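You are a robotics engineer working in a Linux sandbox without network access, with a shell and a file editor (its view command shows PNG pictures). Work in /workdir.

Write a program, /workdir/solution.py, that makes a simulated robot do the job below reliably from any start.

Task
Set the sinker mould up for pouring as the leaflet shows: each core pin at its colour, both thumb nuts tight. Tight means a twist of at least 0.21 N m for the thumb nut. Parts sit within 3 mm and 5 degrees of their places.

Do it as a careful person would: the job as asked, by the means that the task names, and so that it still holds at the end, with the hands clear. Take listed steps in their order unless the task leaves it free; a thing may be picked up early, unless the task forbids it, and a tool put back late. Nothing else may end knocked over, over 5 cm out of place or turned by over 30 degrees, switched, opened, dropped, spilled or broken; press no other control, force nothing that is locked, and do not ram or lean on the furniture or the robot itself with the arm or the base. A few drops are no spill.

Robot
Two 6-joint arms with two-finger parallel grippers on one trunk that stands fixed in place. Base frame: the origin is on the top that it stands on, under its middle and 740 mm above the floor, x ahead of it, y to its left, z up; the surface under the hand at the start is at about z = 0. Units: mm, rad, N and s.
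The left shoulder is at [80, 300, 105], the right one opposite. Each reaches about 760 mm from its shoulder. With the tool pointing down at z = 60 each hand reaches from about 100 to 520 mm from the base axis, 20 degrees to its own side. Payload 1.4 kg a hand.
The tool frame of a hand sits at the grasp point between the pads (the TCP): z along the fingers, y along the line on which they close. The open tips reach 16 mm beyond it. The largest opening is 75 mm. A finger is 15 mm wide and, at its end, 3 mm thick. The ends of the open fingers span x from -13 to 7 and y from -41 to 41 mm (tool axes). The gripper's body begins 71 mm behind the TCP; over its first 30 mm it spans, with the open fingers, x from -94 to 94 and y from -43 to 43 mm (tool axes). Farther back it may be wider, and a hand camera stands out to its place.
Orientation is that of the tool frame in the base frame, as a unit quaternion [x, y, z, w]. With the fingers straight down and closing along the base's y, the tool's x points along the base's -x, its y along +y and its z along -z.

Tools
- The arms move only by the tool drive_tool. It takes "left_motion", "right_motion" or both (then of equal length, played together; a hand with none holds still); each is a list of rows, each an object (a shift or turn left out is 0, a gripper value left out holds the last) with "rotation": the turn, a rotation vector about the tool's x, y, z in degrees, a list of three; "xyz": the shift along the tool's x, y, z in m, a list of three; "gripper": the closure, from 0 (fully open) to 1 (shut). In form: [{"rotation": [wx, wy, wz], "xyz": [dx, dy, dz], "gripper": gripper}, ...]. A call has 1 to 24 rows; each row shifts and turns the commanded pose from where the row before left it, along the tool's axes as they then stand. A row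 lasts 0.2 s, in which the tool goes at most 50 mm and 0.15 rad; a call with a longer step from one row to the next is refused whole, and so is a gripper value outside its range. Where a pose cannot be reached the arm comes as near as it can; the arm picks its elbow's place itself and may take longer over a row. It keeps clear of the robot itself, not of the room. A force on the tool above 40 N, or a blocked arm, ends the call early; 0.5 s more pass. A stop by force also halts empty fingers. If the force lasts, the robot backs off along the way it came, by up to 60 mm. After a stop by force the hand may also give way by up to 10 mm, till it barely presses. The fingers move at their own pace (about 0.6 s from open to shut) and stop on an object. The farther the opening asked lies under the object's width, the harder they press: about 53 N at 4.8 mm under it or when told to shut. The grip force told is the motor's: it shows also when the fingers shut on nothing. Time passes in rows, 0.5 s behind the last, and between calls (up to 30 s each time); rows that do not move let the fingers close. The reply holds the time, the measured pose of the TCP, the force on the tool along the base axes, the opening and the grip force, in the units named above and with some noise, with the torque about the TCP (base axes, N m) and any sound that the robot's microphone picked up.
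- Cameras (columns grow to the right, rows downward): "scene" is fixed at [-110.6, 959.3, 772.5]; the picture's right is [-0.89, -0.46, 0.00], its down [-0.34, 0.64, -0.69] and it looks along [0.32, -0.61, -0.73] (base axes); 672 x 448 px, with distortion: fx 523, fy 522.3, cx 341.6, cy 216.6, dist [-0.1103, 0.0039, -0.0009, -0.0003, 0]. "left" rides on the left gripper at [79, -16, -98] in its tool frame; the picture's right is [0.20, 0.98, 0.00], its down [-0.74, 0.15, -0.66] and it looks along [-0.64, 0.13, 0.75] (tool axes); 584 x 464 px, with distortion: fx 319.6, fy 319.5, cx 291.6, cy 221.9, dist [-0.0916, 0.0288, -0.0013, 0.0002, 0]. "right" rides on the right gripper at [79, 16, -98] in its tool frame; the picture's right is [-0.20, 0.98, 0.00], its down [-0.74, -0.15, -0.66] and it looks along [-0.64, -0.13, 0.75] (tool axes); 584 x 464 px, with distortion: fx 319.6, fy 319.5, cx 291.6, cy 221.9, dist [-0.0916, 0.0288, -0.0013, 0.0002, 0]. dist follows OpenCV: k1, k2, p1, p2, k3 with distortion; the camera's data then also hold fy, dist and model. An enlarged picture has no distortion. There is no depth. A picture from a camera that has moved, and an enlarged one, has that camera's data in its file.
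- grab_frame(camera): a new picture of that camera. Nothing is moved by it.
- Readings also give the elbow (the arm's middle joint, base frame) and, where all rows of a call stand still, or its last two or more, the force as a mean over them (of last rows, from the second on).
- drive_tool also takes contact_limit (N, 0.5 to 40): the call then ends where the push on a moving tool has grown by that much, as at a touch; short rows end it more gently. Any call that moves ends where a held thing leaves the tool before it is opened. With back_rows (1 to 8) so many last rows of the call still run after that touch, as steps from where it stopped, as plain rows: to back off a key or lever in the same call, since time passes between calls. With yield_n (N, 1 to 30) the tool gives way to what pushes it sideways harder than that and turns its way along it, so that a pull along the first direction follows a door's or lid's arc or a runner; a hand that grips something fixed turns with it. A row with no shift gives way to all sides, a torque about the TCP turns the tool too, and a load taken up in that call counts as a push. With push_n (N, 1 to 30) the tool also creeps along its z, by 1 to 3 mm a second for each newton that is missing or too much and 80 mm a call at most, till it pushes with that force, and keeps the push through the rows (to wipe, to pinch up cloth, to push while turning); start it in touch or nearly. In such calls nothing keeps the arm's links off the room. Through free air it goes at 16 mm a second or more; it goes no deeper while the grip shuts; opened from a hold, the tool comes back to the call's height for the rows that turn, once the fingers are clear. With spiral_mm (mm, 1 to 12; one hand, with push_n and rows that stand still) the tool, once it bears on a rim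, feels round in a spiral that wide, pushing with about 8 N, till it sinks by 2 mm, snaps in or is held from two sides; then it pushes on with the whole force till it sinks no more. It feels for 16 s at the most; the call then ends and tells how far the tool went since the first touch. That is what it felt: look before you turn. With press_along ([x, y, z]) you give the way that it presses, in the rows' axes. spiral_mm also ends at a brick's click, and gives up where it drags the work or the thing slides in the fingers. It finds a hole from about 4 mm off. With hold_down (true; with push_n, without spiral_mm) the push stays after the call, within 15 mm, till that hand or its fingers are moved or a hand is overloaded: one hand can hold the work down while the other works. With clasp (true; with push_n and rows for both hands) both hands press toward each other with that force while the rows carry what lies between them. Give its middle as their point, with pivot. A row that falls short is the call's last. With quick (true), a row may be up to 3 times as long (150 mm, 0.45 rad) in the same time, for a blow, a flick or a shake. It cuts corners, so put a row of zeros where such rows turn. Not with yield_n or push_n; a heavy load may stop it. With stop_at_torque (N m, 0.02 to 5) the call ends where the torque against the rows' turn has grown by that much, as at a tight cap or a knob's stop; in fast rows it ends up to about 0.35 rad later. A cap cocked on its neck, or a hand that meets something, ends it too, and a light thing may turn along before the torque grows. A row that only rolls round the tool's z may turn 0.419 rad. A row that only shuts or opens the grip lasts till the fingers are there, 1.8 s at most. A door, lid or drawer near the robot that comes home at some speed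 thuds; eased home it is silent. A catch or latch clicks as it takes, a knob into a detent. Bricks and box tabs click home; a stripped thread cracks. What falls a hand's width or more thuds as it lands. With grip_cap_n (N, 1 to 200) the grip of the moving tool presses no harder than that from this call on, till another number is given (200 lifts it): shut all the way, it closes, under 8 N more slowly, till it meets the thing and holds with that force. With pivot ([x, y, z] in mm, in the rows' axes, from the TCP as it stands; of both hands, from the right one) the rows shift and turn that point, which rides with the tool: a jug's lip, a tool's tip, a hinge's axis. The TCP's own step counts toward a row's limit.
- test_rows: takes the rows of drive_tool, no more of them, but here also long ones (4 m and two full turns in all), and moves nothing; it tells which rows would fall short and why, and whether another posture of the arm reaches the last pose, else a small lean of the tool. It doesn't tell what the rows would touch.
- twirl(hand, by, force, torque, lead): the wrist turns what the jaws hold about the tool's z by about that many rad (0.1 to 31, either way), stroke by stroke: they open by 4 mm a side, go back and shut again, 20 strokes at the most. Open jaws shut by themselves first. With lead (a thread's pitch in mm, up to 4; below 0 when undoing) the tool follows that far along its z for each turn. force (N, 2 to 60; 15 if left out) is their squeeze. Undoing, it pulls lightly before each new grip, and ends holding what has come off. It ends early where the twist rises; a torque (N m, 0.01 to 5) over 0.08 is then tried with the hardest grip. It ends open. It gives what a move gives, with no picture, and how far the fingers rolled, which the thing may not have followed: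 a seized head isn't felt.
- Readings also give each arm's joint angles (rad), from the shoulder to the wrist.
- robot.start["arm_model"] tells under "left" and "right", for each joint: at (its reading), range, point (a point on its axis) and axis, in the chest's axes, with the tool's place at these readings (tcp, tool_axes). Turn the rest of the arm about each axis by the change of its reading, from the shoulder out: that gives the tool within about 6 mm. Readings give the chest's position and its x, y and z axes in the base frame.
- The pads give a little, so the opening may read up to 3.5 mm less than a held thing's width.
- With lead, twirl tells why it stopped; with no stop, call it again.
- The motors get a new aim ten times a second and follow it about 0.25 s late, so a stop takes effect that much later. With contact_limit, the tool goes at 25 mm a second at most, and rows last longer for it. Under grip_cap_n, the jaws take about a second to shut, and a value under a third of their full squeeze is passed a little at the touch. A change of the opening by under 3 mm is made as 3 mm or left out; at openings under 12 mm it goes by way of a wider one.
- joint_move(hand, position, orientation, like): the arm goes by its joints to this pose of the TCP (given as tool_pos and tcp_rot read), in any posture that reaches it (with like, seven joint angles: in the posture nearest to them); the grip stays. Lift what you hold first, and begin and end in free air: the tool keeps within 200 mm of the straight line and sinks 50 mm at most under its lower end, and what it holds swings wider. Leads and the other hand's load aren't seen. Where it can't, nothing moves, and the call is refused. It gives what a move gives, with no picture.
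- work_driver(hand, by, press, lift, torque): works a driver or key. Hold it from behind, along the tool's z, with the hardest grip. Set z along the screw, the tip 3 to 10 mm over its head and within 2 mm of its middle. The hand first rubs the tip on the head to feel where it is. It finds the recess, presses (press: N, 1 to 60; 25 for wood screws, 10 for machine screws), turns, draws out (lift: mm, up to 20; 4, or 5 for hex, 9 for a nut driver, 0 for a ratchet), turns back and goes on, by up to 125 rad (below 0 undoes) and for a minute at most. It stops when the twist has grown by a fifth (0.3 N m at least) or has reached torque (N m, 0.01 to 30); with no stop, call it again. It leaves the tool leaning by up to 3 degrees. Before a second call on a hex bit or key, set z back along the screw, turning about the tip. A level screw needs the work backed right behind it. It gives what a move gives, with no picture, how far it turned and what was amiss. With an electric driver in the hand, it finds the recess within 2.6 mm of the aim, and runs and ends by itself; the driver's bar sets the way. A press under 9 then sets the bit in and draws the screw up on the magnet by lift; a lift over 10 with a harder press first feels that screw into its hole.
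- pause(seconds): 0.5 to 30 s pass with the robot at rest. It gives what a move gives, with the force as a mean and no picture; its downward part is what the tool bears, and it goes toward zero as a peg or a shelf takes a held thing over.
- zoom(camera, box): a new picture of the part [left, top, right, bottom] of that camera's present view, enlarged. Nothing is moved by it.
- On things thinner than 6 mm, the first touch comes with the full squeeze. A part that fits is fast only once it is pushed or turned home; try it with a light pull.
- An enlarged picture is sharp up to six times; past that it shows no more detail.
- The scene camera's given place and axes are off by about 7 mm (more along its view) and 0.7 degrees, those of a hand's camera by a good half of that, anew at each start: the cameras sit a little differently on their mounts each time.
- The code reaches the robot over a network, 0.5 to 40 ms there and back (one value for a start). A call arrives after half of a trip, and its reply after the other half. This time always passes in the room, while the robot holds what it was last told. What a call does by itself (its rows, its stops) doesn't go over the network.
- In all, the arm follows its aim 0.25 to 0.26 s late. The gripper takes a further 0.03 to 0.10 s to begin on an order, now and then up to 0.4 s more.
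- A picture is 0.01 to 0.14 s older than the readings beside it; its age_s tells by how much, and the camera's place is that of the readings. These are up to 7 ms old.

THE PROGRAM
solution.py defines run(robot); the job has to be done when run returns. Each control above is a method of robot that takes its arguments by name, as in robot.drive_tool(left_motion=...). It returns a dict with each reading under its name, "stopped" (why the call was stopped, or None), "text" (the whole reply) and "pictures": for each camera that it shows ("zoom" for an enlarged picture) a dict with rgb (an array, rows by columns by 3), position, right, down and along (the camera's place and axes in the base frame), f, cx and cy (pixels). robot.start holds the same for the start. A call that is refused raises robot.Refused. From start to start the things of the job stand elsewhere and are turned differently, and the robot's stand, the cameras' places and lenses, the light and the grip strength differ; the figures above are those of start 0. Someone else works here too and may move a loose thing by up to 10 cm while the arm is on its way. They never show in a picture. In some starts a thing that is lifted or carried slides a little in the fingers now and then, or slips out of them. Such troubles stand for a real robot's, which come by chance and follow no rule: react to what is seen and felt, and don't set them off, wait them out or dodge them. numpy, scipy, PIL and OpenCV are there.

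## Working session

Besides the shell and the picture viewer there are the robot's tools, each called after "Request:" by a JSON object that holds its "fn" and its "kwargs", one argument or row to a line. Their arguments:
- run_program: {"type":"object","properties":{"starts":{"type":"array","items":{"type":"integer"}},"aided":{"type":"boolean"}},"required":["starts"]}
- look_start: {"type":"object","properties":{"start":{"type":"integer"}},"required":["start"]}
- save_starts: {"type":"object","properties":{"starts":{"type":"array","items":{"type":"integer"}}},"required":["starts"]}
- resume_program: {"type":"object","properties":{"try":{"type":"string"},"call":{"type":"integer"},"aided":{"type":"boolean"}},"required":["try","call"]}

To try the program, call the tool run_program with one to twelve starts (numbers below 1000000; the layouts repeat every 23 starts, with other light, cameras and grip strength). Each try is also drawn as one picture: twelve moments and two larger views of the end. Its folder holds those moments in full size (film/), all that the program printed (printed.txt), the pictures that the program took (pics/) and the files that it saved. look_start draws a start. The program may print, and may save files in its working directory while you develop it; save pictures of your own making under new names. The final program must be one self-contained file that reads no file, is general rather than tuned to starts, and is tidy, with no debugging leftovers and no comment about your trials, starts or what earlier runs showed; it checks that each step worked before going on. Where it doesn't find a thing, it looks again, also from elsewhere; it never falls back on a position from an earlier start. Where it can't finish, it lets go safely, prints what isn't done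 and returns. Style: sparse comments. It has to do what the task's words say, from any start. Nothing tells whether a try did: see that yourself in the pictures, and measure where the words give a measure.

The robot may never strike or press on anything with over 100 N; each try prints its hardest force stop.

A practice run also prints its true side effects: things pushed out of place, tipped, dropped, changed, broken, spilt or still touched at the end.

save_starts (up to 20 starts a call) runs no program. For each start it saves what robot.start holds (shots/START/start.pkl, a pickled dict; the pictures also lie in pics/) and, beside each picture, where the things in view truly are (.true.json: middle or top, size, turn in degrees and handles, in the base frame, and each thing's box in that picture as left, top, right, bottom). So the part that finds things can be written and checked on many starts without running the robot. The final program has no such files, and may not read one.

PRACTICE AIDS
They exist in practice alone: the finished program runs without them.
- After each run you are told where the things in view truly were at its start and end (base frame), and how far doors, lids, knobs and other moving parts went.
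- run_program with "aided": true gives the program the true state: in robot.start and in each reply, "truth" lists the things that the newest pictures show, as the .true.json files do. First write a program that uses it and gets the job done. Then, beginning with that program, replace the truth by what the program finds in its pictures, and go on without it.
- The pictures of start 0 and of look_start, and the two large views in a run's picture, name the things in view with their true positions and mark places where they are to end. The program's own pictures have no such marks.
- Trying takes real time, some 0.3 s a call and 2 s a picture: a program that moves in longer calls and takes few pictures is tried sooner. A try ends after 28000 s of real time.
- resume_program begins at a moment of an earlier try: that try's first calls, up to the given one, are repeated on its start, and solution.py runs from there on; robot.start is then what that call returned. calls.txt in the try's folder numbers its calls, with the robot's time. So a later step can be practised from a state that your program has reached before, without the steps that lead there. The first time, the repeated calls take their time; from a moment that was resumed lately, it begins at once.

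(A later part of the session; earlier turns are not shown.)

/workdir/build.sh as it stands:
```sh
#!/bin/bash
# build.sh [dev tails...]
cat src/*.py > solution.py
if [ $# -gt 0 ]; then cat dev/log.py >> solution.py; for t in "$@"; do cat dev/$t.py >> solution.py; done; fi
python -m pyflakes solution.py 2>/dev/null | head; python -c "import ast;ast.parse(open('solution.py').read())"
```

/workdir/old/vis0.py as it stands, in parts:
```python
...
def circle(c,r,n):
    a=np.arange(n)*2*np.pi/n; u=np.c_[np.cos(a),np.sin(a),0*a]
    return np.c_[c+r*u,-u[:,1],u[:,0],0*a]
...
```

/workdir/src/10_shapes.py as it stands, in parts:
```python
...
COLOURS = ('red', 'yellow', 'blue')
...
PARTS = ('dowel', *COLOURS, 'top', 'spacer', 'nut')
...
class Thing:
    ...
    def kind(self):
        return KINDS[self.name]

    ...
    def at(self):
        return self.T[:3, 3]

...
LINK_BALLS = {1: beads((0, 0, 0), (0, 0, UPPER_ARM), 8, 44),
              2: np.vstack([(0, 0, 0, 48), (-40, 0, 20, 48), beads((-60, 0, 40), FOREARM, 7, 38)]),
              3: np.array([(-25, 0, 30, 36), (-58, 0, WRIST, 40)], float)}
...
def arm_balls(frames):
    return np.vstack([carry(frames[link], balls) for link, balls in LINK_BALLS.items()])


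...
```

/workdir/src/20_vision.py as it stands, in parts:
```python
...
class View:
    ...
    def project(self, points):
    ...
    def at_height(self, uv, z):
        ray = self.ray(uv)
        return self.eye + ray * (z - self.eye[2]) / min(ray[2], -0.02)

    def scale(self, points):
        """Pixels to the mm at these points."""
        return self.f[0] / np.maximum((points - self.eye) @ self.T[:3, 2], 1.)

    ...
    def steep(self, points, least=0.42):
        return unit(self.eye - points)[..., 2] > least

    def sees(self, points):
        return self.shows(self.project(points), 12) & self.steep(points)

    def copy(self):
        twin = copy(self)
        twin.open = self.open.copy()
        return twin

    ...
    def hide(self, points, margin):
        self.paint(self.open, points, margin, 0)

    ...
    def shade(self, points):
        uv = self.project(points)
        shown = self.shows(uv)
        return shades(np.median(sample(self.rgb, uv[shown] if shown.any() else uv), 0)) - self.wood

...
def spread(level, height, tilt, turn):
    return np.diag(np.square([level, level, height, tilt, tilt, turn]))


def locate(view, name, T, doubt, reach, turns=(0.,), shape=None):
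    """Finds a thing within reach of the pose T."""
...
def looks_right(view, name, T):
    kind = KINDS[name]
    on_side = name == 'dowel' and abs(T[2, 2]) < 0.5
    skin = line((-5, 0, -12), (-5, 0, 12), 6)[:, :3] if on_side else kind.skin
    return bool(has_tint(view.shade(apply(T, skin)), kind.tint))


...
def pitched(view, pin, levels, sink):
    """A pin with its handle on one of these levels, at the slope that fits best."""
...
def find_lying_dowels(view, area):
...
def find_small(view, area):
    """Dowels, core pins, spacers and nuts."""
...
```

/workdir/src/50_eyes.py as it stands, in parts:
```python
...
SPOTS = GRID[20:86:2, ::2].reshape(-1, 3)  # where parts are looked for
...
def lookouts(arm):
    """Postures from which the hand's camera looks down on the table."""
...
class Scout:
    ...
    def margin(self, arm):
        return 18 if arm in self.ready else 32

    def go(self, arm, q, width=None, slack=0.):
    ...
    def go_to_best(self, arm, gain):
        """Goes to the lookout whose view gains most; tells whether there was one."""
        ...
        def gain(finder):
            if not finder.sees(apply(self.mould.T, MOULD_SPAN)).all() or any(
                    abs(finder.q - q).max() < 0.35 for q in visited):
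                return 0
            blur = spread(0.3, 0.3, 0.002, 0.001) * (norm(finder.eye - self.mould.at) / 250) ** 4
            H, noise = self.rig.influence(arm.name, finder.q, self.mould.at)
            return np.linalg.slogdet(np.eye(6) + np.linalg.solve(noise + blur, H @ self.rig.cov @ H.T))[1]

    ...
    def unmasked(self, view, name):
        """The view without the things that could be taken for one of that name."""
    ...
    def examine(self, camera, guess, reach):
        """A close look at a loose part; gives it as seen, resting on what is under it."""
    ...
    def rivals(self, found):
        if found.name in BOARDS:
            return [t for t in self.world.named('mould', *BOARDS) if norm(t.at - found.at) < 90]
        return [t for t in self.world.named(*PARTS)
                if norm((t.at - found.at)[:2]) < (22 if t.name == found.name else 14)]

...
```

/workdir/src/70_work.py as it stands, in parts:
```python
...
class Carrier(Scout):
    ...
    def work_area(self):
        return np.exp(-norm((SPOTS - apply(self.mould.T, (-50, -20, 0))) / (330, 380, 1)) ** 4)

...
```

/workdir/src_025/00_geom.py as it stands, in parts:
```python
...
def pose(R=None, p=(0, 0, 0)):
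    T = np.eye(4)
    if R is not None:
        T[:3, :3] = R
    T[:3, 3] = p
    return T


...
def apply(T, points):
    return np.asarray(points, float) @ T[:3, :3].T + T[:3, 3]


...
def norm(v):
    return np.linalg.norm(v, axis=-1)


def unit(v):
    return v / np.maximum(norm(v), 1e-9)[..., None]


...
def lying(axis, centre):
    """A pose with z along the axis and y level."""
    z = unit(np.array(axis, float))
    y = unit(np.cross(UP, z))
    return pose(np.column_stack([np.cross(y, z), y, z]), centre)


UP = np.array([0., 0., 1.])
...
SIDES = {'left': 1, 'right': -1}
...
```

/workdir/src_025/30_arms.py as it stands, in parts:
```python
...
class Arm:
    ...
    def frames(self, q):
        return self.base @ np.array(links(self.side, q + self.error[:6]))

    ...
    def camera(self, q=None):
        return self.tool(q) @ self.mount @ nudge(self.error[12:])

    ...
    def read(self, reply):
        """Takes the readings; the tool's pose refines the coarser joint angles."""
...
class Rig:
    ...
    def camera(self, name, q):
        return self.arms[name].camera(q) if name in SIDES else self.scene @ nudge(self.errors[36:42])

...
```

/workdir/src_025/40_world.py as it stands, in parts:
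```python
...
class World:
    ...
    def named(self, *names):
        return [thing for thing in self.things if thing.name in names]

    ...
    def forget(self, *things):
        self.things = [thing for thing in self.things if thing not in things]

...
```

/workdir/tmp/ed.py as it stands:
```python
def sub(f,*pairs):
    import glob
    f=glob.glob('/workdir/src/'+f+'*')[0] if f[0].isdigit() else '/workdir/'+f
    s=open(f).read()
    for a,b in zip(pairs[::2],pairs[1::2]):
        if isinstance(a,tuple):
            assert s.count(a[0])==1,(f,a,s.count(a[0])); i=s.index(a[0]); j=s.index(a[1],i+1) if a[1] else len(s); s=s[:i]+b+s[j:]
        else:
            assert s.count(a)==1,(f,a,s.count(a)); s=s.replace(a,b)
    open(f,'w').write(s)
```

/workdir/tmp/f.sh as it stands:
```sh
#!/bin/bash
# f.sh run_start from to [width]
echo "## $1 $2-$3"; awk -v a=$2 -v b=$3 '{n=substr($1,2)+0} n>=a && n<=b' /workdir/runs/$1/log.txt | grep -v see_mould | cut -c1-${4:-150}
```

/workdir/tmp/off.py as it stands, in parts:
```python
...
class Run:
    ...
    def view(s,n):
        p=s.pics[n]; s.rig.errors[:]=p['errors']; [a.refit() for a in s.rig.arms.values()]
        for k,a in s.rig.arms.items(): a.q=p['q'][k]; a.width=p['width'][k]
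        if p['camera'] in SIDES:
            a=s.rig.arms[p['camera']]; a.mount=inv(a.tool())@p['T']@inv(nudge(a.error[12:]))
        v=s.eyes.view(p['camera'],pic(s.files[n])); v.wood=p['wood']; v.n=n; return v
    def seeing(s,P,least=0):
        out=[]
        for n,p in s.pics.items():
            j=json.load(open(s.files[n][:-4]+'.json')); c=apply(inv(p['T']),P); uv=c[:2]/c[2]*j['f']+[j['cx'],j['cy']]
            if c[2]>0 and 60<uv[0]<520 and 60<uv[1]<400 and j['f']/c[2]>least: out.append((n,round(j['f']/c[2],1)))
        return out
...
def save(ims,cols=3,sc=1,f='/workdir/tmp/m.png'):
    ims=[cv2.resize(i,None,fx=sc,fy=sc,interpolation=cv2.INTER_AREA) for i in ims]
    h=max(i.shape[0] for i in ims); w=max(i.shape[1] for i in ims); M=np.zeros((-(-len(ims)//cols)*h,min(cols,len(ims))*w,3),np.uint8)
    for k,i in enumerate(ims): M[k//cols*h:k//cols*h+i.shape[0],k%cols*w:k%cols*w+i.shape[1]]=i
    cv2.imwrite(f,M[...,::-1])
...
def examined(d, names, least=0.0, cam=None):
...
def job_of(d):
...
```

View /workdir/tmp/m.png

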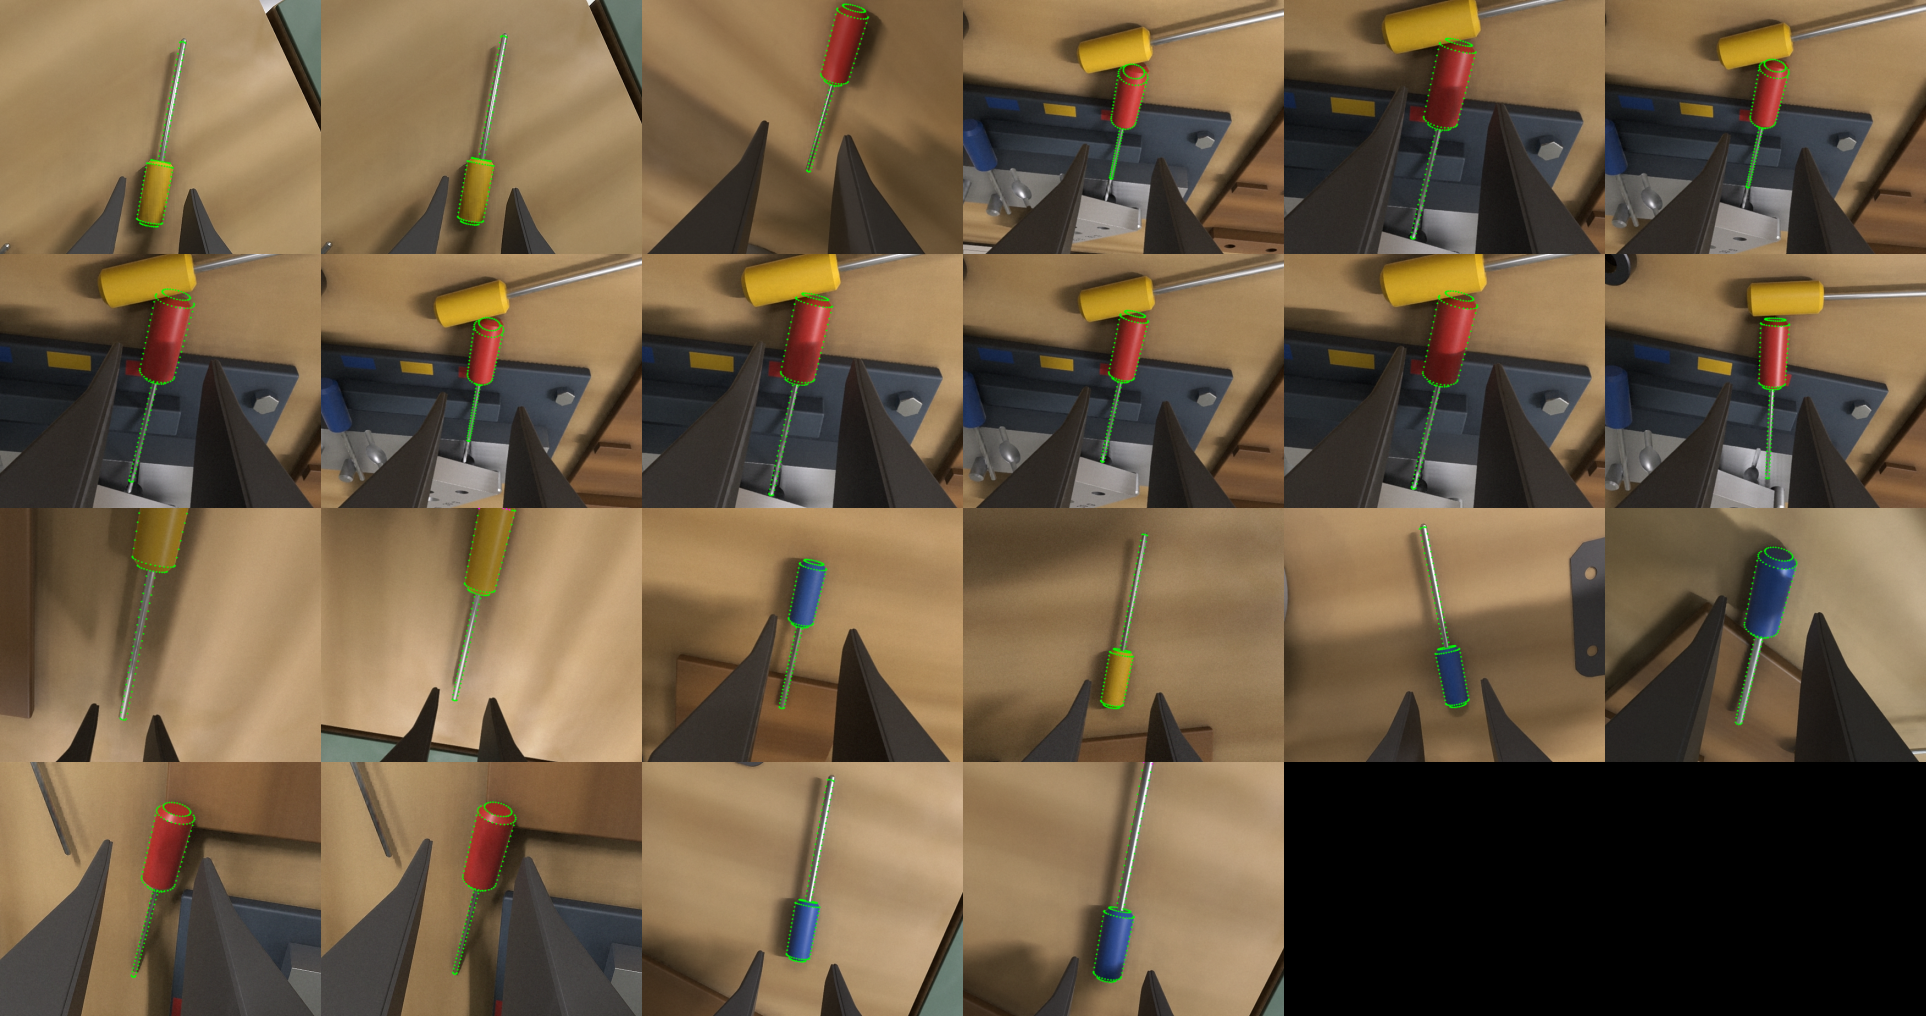

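```bash
cd /workdir; sed -i 's/and 0.1<float(m\[2\])<.65:/and 0.1<float(m[2])<.65 and float(m[3])>8:/' tmp/t.py; python tmp/t.py; for s in 61 68; do echo "## $s"; grep -E "=====|DONE|TROUBLE|MISHAP|LOSE|LOOK_FOR|LAY|PUSH_HOME|CALIBRATE|turner" runs/025_start$s/log.txt | cut -c1-120; done
```

```text
58 285 red slack 1 grasp [-10.  90.   8.   0.] z [ 0.04  0.05 0.44 [-10.02  -0.14  12.58] [-1.   -0.    0.01] -> 0.44 [-10.1  -0.1  12.6] [-1.   -0.    0.01] -> 0.44 [-10.1  -0.1  12.7] [-1.   -0.    0.01]
60 192 blue slack 0 grasp [ 0. 90. 18.  0.] z [ 0.06  0.04 -1. 0.39 [-1.17 -0.05  7.89] [-1.  0.  0.] -> 0.69 [-3.5 -0.2 11.7] [-0.97  0.   -0.23] -> 0.77 [-3.3 -0.5 11.3] [-0.97  0.   -0.22]
67 240 blue slack 1 grasp [ -10. -110.   18.    0.] z [-0.32 - 0.33 [ 8.35  0.   14.94] [0.94 0.   0.35] -> 0.54 [ 8.6  0.1 15.4] [1.   0.   0.09] -> 0.56 [ 8.2  0.2 15.9] [0.99 0.   0.1 ]
68 585 yellow slack 0 grasp [   0. -120.   18.    0.] z [-0.24   0.60 [-1.17  0.07 12.37] [ 0.86 -0.    0.51] -> 0.6 [-1.2  0.1 12.4] [ 0.86 -0.    0.51] -> 0.6 [-1.2  0.1 12.4] [ 0.86 -0.    0.51]
## 61
[8 9s] CALIBRATE left
[167 166s] ===== ['dowel', 'dowel']
[212 240s] DONE
[212 240s] ===== ['dowel']
[246 288s] TROUBLE in insert the dowel is not at its place
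[254 295s] DONE
[254 295s] ===== ['red', 'yellow', 'blue']
[254 295s] LOOK_FOR blue
[403 480s] DONE
[403 480s] ===== ['yellow', 'blue']
[403 480s] LOOK_FOR blue
[531 612s] LAY yellow [140.  520.    6.5] [-1.  0.  0.]
[544 630s] LOOK_FOR blue
[715 799s] DONE
[715 799s] ===== ['blue']
[715 799s] LOOK_FOR blue
[860 956s] DONE
[860 956s] ===== ['top']
[905 1009s] DONE
[905 1009s] ===== ['spacer', 'spacer']
[942 1059s] DONE
[942 1059s] ===== ['spacer']
[982 1114s] DONE
[982 1114s] ===== ['nut', 'nut']
[1028 1175s] turner left
[1192 1444s] DONE
[1192 1444s] ===== ['nut']
[1231 1493s] turner left
[1412 1792s] DONE
## 68
[8 9s] CALIBRATE left
[158 181s] ===== ['dowel', 'dowel']
[197 233s] DONE
[197 233s] ===== ['dowel']
[244 297s] DONE
[244 297s] ===== ['red', 'yellow', 'blue']
[244 297s] LOOK_FOR yellow
[342 405s] CALIBRATE left
[342 405s] CALIBRATE right
[555 671s] DONE
[555 671s] ===== ['red', 'yellow']
[602 727s] DONE
[602 727s] ===== ['red']
[620 755s] LAY red [290.  220.    6.5] [-0. -1.  0.]
[675 825s] DONE
[675 825s] ===== ['top']
[721 887s] TROUBLE in insert the top does not go down
[723 890s] TROUBLE in install the top does not go down
[723 890s] MISHAP free_hands
[725 892s] LAY top [320. 100.   8.] [0. 0. 1.]
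[741 913s] ===== ['top']
[785 968s] DONE
[785 968s] ===== ['spacer', 'spacer']
[828 1029s] DONE
[828 1029s] ===== ['spacer']
[869 1085s] DONE
[869 1085s] ===== ['nut', 'nut']
[902 1127s] turner left
[1088 1444s] DONE
[1088 1444s] ===== ['nut']
[1126 1494s] turner left
[1320 1815s] DONE
```

View /workdir/tmp/m.png

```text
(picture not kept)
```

```bash
cd /workdir; tmp/f.sh 025_start68 695 723 130; tmp/f.sh 025_start68 760 785 130; grep -E "examine.*yellow" runs/025_start68/log.txt | head -8 | cut -c1-170;  grep -E "examine.*blue" runs/025_start61/log.txt | head -6 | cut -c1-170; tmp/f.sh 025_start61 238 254 130
```

```text
## 025_start68 695-723
[697 850s] load 0.71 w 53.60 [ 0.62 -0.22 16.82] [-0.0, -0.0, -1.0]
[701 855s] go left [231. 109. 122.] [ 0.98  0.06  1.75  1.28  1.59 -0.63] err [-0.3  0.1 -1.1]
[704 857s] load 0.73 w 53.60 [ 0.6  -0.23 16.89] [0.001, -0.002, -1.0]
[707 860s]   glide z 96.97 miss [ 0.3  -0.23 -0.01] ()  F [0.8, -1.2, -3.8]
[710 864s]   glide z 97.19 miss [-0.18 -0.14 -0.06] ()  F [-0.4, 0.5, -3.4]
[713 868s]   glide z 88.57 miss [-0.01  0.66 -0.03] (0.08,)  F [-0.4, 1.2, -4.7]
[715 872s]   glide z 71.57 miss [-0.24 -0.15 -0.13] (0.08,)  F [0.9, 0.5, -2.6]
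[717 876s]   glide z 60.57 miss [-0.24  0.4   0.13] (0.08,)  F [0.8, -0.4, -3.8]
[719 882s]   press z 51.07 miss [ 0.27 -0.18  5.34] 5 F [0.3, -0.4, -0.3]
[721 887s]   press z 51.07 miss [ 0.28 -0.19  5.24] 9 F [-0.2, 0.2, 0.3]
[721 887s] TROUBLE in insert the top does not go down
[723 890s] TROUBLE in install the top does not go down
[723 890s] MISHAP free_hands
## 025_start68 760-785
[760 935s] load 0.69 w 53.60 [-0.2  -0.22 17.19] [0.0, -0.0, -1.0]
[764 940s] go left [230. 110. 124.] [ 0.98  0.06  1.75  1.29  1.59 -0.63] err [-1.3  0.9  0.8]
[767 942s] load 0.75 w 53.60 [-0.2  -0.25 17.26] [0.0, -0.006, -1.0]
[770 946s]   glide z 97.42 miss [ 0.21 -0.13  0.64] ()  F [0.2, -0.6, -3.2]
[773 950s]   glide z 88.92 miss [-0.48  0.27  0.46] (0.08,)  F [-0.7, 1.2, -4.6]
[775 954s]   glide z 71.92 miss [0.61 0.51 0.3 ] (0.08,)  F [-0.1, -0.6, -3.5]
[777 958s]   glide z 60.92 miss [0.2  0.41 0.34] (0.08,)  F [-0.8, 0.2, -3.9]
[779 964s]   press z 51.42 miss [-0.01  0.29  0.37] 5 F [-0.2, -0.3, -3.8]
[785 968s] placed top 0.72 [-0.01 -0.55  0.29  0.07  0.26 -0.05]
[785 968s] DONE
[785 968s] ===== ['spacer', 'spacer']
[785 968s] plan spacer[269.2 -75.4   5. ] z[-0.  0.  1.] s0.86 [-72.  -6.  47.] left 0.67 slack 0 grasp [ 0.  0. 18.  0.] z [ 0. -
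[506 603s] examine right yellow[158.6 349.7   5.6] z[-0.5   0.87  0.01] s0.88 -> yellow[161.2 349.3   6.6] z[-0.5   0.87  0.  ] s0.83
[559 677s] examine left yellow[161.2 349.3   6.6] z[-0.5   0.87  0.  ] s0.83 -> yellow[158.  351.3   6.6] z[-0.48  0.87  0.04] s0.60
[563 680s] examine left yellow[158.  351.3   6.6] z[-0.48  0.87  0.04] s0.83 -> yellow[157.9 351.2   6.9] z[-0.48  0.88  0.  ] s0.58
[567 684s] examine left yellow[157.9 351.2   6.9] z[-0.48  0.88  0.  ] s0.83 -> yellow[158.1 350.8   6.8] z[-0.48  0.88  0.04] s0.60
[571 689s] examine left yellow[158.1 350.8   6.8] z[-0.48  0.88  0.04] s0.83 -> yellow[158.3 350.5   6.9] z[-0.48  0.88  0.03] s0.59
[112 123s] examine left blue[136.  467.3   6.7] z[-0.94  0.33  0.05] s0.64 -> blue[136.3 467.2   6.6] z[-0.94  0.34  0.01] s0.55
[823 909s] examine left blue[136.3 467.2   6.6] z[-0.94  0.34  0.01] s0.55 -> blue[134.9 468.    6.8] z[-0.94  0.34  0.02] s0.52
[826 914s] examine left blue[134.9 468.    6.8] z[-0.94  0.34  0.02] s0.55 -> blue[135.  467.7   6.6] z[-0.94  0.35  0.02] s0.53
## 025_start61 238-254
[239 276s]   glide z 52.72 miss [ 0.35 -0.44  2.59] (0.08,)  F [-1.4, -0.2, 3.0]
[241 282s]   press z 52.72 miss [-0.01 -0.23  0.07] 9.00 F [-0.4, -0.3, -1.3]
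[243 287s]   press z 45.22 miss [0.16 0.14 0.18] 15 F [-0.1, -0.6, -0.8]
[246 288s] placed dowel 0.39 [-0.11  0.05  0.37 -0.03  0.03 -0.  ]
[246 288s] TROUBLE in insert the dowel is not at its place
[254 295s] placed dowel 0.90 [-0.08 -0.06  0.72  0.03 -0.12  0.  ]
[254 295s] DONE
[254 295s] ===== ['red', 'yellow', 'blue']
[254 295s] LOOK_FOR blue
```

```bash
cd /workdir; cat > tmp/t.py <<'EOF'
exec(open('/workdir/tmp/off.py').read())
d='/workdir/runs/025_start68'; r=Run(d); j=job_of(d); j.rig=r.rig; j.eyes=r.eyes
for t in j.world.things: t.placed=t.name=='mould'
j.world.forget(*j.world.named(*PARTS))
P=np.array([158,351,6.5]); ims=[]
for n,sc in r.seeing(P,1.2):
    if n>510: break
    v=r.view(n); u=j.unmasked(v,'')
    f=[(t.name,t.at.round(),round(t.score,2)) for t in find_small(u,SPOTS) if norm(t.at-P)<20]
    print(n,v.camera,sc,v.sees(P[None]),u.sees(P[None]),v.shade(P[None]+(0,0,4)),f)
    if v.sees(P[None])[0]:
        im=v.rgb.copy(); im[u.open==0]//=2; cv2.circle(im,tuple(v.project(P).astype(int)),50,(255,0,0),1); ims.append(im)
save(ims[:8],4,.6)
EOF
python tmp/t.py | cut -c1-220; grep -E "have" runs/025_start68/log.txt | cut -c1-120
```

```text
62 left 1.9 [False] [False] [-0.16  0.38 -0.89] []
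81 scene 1.8 [False] [False] [-0.18  0.46 -0.08] []
98 left 1.2 [False] [False] [ 0.   -0.36  0.45] []
108 left 1.4 [False] [False] [ 0.03 -0.31 -0.24] []
112 left 1.4 [False] [False] [ 0.01 -0.3  -0.23] []
142 scene 1.8 [False] [False] [ 0.02 -0.82  0.32] []
150 left 1.4 [False] [False] [-0.19  0.44 -0.17] []
151 left 2.0 [False] [False] [-0.18  0.42 -0.26] []
153 left 2.0 [False] [False] [-0.18  0.43 -0.22] []
254 left 1.9 [False] [False] [-0.15  0.35 -0.82] []
274 scene 1.8 [False] [False] [-0.21  0.45 -0.1 ] []
290 left 1.3 [False] [False] [-0.17  0.34 -0.79] []
296 left 1.6 [ True] [ True] [-0.07  0.12  0.82] [('yellow', array([157., 352.,   6.]), np.float64(0.36)), ('yellow', array([158., 349.,   6.]), np.float64(0.32)), ('yellow', array([163., 342.,   6.]), np.float64(0.35)),
318 scene 1.8 [False] [False] [-0.14  0.33  0.24] []
331 left 1.3 [False] [False] [-0.1   0.18 -0.06] []
332 left 1.9 [False] [False] [-0.13  0.26 -0.12] []
333 left 1.9 [False] [False] [-0.13  0.24 -0.06] []
404 left 2.2 [False] [False] [-0.21  0.42 -0.69] []
411 scene 1.8 [False] [False] [ 0.   -0.71  0.37] []
442 left 1.2 [False] [False] [-0.17  0.43  0.01] []
446 left 1.9 [False] [False] [-0.18  0.46 -0.02] []
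455 right 1.6 [False] [False] [ 0.02 -0.66  0.18] []
474 scene 1.8 [False] [False] [ 0.01 -0.69  0.38] []
505 right 1.9 [ True] [ True] [-0.08  0.13  0.74] [('yellow', array([159., 349.,   6.]), np.float64(0.38)), ('yellow', array([158., 349.,   7.]), np.float64(0.32)), ('yellow', array([159., 350.,   6.]), np.float64(0.88))
506 right 3.4 [ True] [ True] [ 0.02 -0.58  0.17] [('yellow', array([161., 350.,   6.]), np.float64(0.26)), ('yellow', array([161., 350.,   7.]), np.float64(0.23)), ('yellow', array([161., 350.,   6.]), np.float64(0.83))
[158 181s] have stand[0. 0. 0.] z[0. 0. 1.] s0.00
[158 181s] have foot[ 69.6 303.5  -5. ] z[-0.02 -0.01  1.  ] s0.00
[158 181s] have foot[  60. -300.    0.] z[0. 0. 1.] s0.00
[158 181s] have mould[230.4 107.5   0. ] z[0. 0. 1.] s0.00
[158 181s] have top[353.7 123.8   8. ] z[ 0. -0.  1.] s0.80
[158 181s] have peg board[ 255.  -193.3   -0. ] z[-0.  0.  1.] s0.80
[158 181s] have spacer[269.2 -75.4   5. ] z[-0.  0.  1.] s0.86
[158 181s] have nut[185.4 -38.8   7.5] z[-0.   -0.01  1.  ] s0.77
[158 181s] have dowel[129.4 100.8  14. ] z[0.   0.01 1.  ] s0.79
[158 181s] have spacer[ 323.5 -104.5    5. ] z[-0.  0.  1.] s0.86
[158 181s] have pin board[302.1 311.7  -0. ] z[ 0. -0.  1.] s0.78
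[158 181s] have dowel[293.3 112.6  14. ] z[-0.   -0.01  1.  ] s0.65
[158 181s] have red[213.3 220.9   6.8] z[ 0.99 -0.12  0.03] s0.88
[158 181s] have blue[226.2 314.5  14.5] z[ 1.   -0.05 -0.  ] s0.82
[158 181s] have nut[307.4 -24.9   7.5] z[-0.   -0.01  1.  ] s0.86
[158 181s] have dowel[ 18.4 303.2  14. ] z[-0.02 -0.    1.  ] s0.55
[158 181s] have spacer[ 216.3 -273.5    5. ] z[-0.  0.  1.] s0.60
```

View /workdir/tmp/m.png

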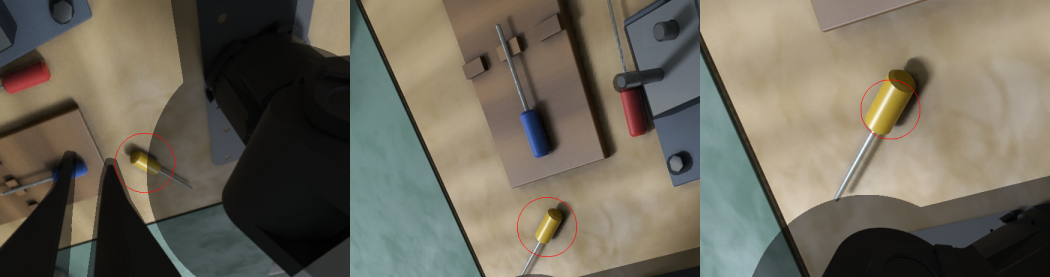

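```bash
cd /workdir; grep -n "^LINK_BALLS" -A6 src/10_shapes.py; grep -n "^def behind" -A10 src/10_shapes.py; grep -n "^POLE" -A1 src/10_shapes.py; grep -n "^def arm_balls" -A3 src/10_shapes.py; cat > tmp/e.py <<'EOF'
from ed import sub
sub('50',"""            for link, balls in LINK_BALLS.items():
                view.hide(apply(frames[link], balls[:, :3]), balls[0, 3])
""","""            for ball in arm_balls(frames):
                view.hide(np.array([ball[:3], ball[:3]]), ball[3])
""")
EOF
cd tmp && python e.py; cd ..;  cat > tmp/t.py <<'EOF'
exec(open('/workdir/tmp/off.py').read())
d='/workdir/runs/025_start68'; r=Run(d)
P=np.array([158,351,6.5]); ims=[]
for n in (62,98,108,142,150,296,331,404,442,455,474,505):
    t0=time.time(); v=r.view(n); print(n,v.sees(P[None]),round(time.time()-t0,3),end='; ')
    im=v.rgb.copy(); im[v.open==0,0]=160; cv2.circle(im,tuple(v.project(P).astype(int)),30,(0,255,0),1); ims.append(im)
save(ims,4,.5)
EOF
python tmp/t.py
```

```text
322:LINK_BALLS = {1: beads((0, 0, 0), (0, 0, UPPER_ARM), 8, 44),
323-              2: np.vstack([(0, 0, 0, 48), (-40, 0, 20, 48), beads((-60, 0, 40), FOREARM, 7, 38)]),
324-              3: np.array([(-25, 0, 30, 36), (-58, 0, WRIST, 40)], float)}
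325-POLE = np.vstack([(0, 0, 50, 45), beads((-5, 0, 85), (-140, 0, 510), 16, 26)])
326-FOLDED = np.array([0, -0.45, 1.6, 1.4, np.pi / 2, 0])
327-
328-
49:def behind(points, eye, low, high):
50-    """Which points a box hides from the eye."""
51-    ray = eye - points + 1e-9
52-    a, b = (low - points) / ray, (high - points) / ray
53-    return np.maximum(a, b).min(1) > np.maximum(0, np.minimum(a, b).max(1))
54-
55-
56-def not_behind(E, eye, boxes):
57-    for low, high in boxes:
58-        E = E[~behind(E[:, :3], eye, np.add(low, 0.4), np.add(high, -0.4))]
59-    return E
325:POLE = np.vstack([(0, 0, 50, 45), beads((-5, 0, 85), (-140, 0, 510), 16, 26)])
326-FOLDED = np.array([0, -0.45, 1.6, 1.4, np.pi / 2, 0])
329:def arm_balls(frames):
330-    return np.vstack([carry(frames[link], balls) for link, balls in LINK_BALLS.items()])
331-
332-
62 [False] 0.02; 98 [ True] 0.021; 108 [False] 0.02; 142 [False] 0.022; 150 [False] 0.019; 296 [ True] 0.018; 331 [False] 0.018; 404 [False] 0.022; 442 [False] 0.018; 455 [ True] 0.021; 474 [False] 0.021; 505 [ True] 0.017; 
```

View /workdir/tmp/m.png

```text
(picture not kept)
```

```bash
cd /workdir; cat > tmp/e.py <<'EOF'
from ed import sub
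sub('50',"""    def view(self, camera, picture):
        q = self.rig.arms[camera].q if camera in SIDES else None
""","""    def view(self, camera, picture, q=None):
        q = self.rig.arms[camera].q if camera in SIDES and q is None else q
""","""            frames, own = arm.frames(arm.q), arm.name == camera
""","""            own = arm.name == camera
            frames = arm.frames(q if own else arm.q)
""",'''    def finder(self, camera):
        """The camera's present field of view, without taking a picture."""
        return self.view(camera, self.lenses[camera])
''','''    def finder(self, camera, q=None):
        """The camera's field of view, without taking a picture."""
        return self.view(camera, self.lenses[camera], q)
''',("        finder, room, rated = self.eyes.finder","            with suppress(Trouble):\n                self.go(arm, q)\n                return True"),
'''        def rating(q, view):
            view.T, view.q, way = arm.camera(q), q, abs(q - arm.q).max()
            return gain(view) * (way > 0.15) / (1 + 0.12 * way)

        finder, room = self.eyes.finder(arm.name), self.room(arm)
        rated = sorted(((rating(q, finder), q) for q in self.lookouts[arm]), key=lambda r: -r[0])
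        clear = (q for worth, q in rated if worth > 0 and room.at(q, arm.width) > self.margin(arm))
        for q in sorted(islice(clear, 15), key=lambda q: -rating(q, self.eyes.finder(arm.name, q)))[:5]:
''')
EOF
cd tmp && python e.py; cd ..; grep -n "def go_to_best" -A16 src/50_eyes.py; cat > tmp/t.py <<'EOF'
exec(open('/workdir/tmp/off.py').read())
d='/workdir/runs/025_start68'; j=job_of(d); j.go=lambda arm,q:print(q)
w=j.work_area(); t0=time.time(); print(j.go_to_best(j.arms[0],lambda f:w@f.sees(SPOTS)),time.time()-t0)
r=Run(d); j.rig=r.rig; j.eyes=r.eyes
for r_,n,name,a,b,s in examined(d,COLOURS):
    v=r.view(max(k for k in r.pics if k<=n)); r.eyes.close=lambda *a:v.copy()
    t0=time.time(); p=j.examine(v.camera,Thing(name,a),6); print(n,name,b[:3,3],b[2,2].round(2),s,'=>',p.at,p.T[2,2].round(2),round(p.score,2),round(time.time()-t0,1))
EOF
python tmp/t.py; ./build.sh none; cp -r src src_026
```

```text
124:    def go_to_best(self, arm, gain):
125-        """Goes to the lookout whose view gains most; tells whether there was one."""
126-        def rating(q, view):
127-            view.T, view.q, way = arm.camera(q), q, abs(q - arm.q).max()
128-            return gain(view) * (way > 0.15) / (1 + 0.12 * way)
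129-
130-        finder, room = self.eyes.finder(arm.name), self.room(arm)
131-        rated = sorted(((rating(q, finder), q) for q in self.lookouts[arm]), key=lambda r: -r[0])
132-        clear = (q for worth, q in rated if worth > 0 and room.at(q, arm.width) > self.margin(arm))
133-        for q in sorted(islice(clear, 15), key=lambda q: -rating(q, self.eyes.finder(arm.name, q)))[:5]:
134-            with suppress(Trouble):
135-                self.go(arm, q)
136-                return True
137-        return False
138-
139-    def rest(self, arm):
140-        """Folds an arm up out of the way."""
[-0.34 -0.16  2.    1.48  0.63  1.08]
True 0.8634312152862549
67 red [213.3 220.9   6.8] 0.03 0.88 => [213.26 220.87   7.25] 0.03 0.89 1.8
68 blue [226.2 314.5  14.5] -0.0 0.82 => [226.19 314.54  14.5 ] 0.0 0.84 1.4
506 yellow [161.2 349.3   6.6] 0.0 0.83 => [161.25 349.37   6.5 ] 0.0 0.82 1.2
514 blue [227.  318.3  14.6] 0.0 0.64 => [226.78 318.29  15.24] 0.0 0.74 1.3
518 blue [227.8 318.3  14.6] 0.0 0.65 => [227.53 318.27  15.23] 0.0 0.69 1.4
559 yellow [158.  351.3   6.6] 0.04 0.6 => [158.01 351.18   7.25] 0.04 0.59 1.1
563 yellow [157.9 351.2   6.9] 0.0 0.58 => [157.65 351.37   8.  ] 0.06 0.58 1.2
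567 yellow [158.1 350.8   6.8] 0.04 0.6 => [158.07 350.74   7.25] 0.04 0.6 1.1
571 yellow [158.3 350.5   6.9] 0.03 0.59 => [158.29 350.54   7.24] 0.04 0.6 1.1
607 red [215.4 223.9   7.2] 0.0 0.7 => [215.42 223.85   7.24] 0.01 0.78 1.1
611 red [215.5 223.8   7.1] 0.0 0.72 => [215.65 223.88   6.5 ] 0.01 0.8 1.2
639 red [290.2 219.4   6.6] -0.0 0.77 => [290.23 219.35   6.49] -0.0 0.8 1.2
643 red [290.2 218.8   6.5] -0.01 0.67 => [290.14 218.8    6.48] -0.0 0.66 1.2
```

```bash
cd /workdir; cat > tmp/e.py <<'EOF'
from ed import sub
sub('20',("def pitched(","def find_lying_dowels("),'''def pitched(view, pin, levels):
    """A pin at the slope that fits best, its handle as high as it is or on a level near that."""
    axis, uv = unit(pin.T[:3, 2] * (1, 1, 0)), view.project(pin.at)
    levels = {round(z) for z in (pin.underside, *levels) if abs(z - pin.underside) < 11}
    poses = [lying(axis + slope * UP, view.at_height(uv, level + pin.kind.rest + 15 * abs(slope)))
             for level in levels for slope in np.arange(-0.2 * (level > 4), 0.33, 0.05)]
    return max((locate(view, pin.name, T, spread(5, 0.05, 0.01, 0.03), 4, (-0.02, 0, 0.02)) for T in poses),
               key=lambda thing: thing.score - 0.1 * abs(thing.T[2, 2]))


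''')
sub('50',"        name, kind = guess.name, guess.kind\n","        name = guess.name\n",
("        rest = kind.rest if seen.upright","    def rivals("),'''        seen = self.rested(view, seen, guess, tilt)
        if name in COLOURS:
            seen = self.rested(view, pitched(view, seen, self.world.levels(seen.at)), guess, 0.01)
        seen.score *= looks_right(view, name, seen.T)
        return seen

    def rested(self, view, seen, guess, tilt):
        """The part moved along the line of sight onto what is under it."""
        grazing = norm(view.eye - seen.at) < 200 and not view.steep(seen.at, 0.6)
        sink = 2 if grazing or seen.name == 'top' else 0.05
        levels = self.world.levels(seen.at, guess) + self.world.levels(apply(seen.T, (0, 0, 20)), guess)
        drop = min((seen.underside - z for z in levels), key=abs)
        if abs(drop) > 2 + sink + 8 / view.scale(seen.at) + 2 * np.sqrt(seen.cov[2, 2]):
            drop = min(0, seen.underside)
        spot = view.at_height(view.project(seen.at), seen.at[2] - drop)
        return locate(view, seen.name, pose(seen.T[:3, :3], spot), spread(5, sink, tilt, 0.05), 1) if drop else seen

''')
EOF
cd tmp && python e.py; cd ..; sed -n '/^class Thing/,/^def hull/p' src/10_shapes.py
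```

```text
class Thing:
    name: str
    T: np.ndarray
    score: float = 0.
    cov: np.ndarray = None
    placed: bool = False

    @property
    def kind(self):
        return KINDS[self.name]

    @property
    def at(self):
        return self.T[:3, 3]

    @property
    def upright(self):
        return abs(self.T[2, 2]) > 0.8

    @property
    def plain(self):
        return self.score > self.kind.plain + 0.08 * (self.name == 'dowel' and not self.upright)

    @property
    def sure(self):
        return self.score > self.kind.sure

    @property
    def span(self):
        return apply(self.T, np.vstack([hull(box) for box in self.kind.solids]))


def hull(box):
```

```bash
cd /workdir; cat > tmp/e.py <<'EOF'
from ed import sub
sub('10',"""    @property
    def plain(self):""","""    @property
    def underside(self):
        return self.at[2] - (self.kind.rest if self.upright else self.kind.grasp.width / 2 + 15 * abs(self.T[2, 2]))

    @property
    def plain(self):""")
EOF
cd tmp && python e.py; cd ..; python tmp/t.py; ./build.sh none; rm -r src_026; cp -r src src_026
```

```text
[-0.34 -0.16  2.    1.48  0.63  1.08]
True 0.9042477607727051
67 red [213.3 220.9   6.8] 0.03 0.88 => [213.38 220.97   6.58] 0.01 0.88 1.4
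68 blue [226.2 314.5  14.5] -0.0 0.82 => [226.25 314.6   14.22] 0.0 0.84 1.6
506 yellow [161.2 349.3   6.6] 0.0 0.83 => [161.25 349.32   6.55] 0.0 0.81 1.4
514 blue [227.  318.3  14.6] 0.0 0.64 => [227.09 318.39  14.24] 0.01 0.74 1.5
518 blue [227.8 318.3  14.6] 0.0 0.65 => [227.91 318.36  14.24] 0.01 0.68 1.6
559 yellow [158.  351.3   6.6] 0.04 0.6 => [158.02 351.18   7.14] 0.04 0.6 1.3
563 yellow [157.9 351.2   6.9] 0.0 0.58 => [157.74 351.34   7.38] 0.04 0.58 1.2
567 yellow [158.1 350.8   6.8] 0.04 0.6 => [158.08 350.74   7.17] 0.04 0.6 1.1
571 yellow [158.3 350.5   6.9] 0.03 0.59 => [158.31 350.55   7.03] 0.03 0.59 1.2
607 red [215.4 223.9   7.2] 0.0 0.7 => [215.58 223.94   6.62] 0.01 0.77 1.2
611 red [215.5 223.8   7.1] 0.0 0.72 => [215.65 223.88   6.51] 0.01 0.8 1.7
639 red [290.2 219.4   6.6] -0.0 0.77 => [290.23 219.38   6.54] -0.0 0.8 1.2
643 red [290.2 218.8   6.5] -0.01 0.67 => [290.14 218.84   6.55] -0.01 0.66 1.3
```

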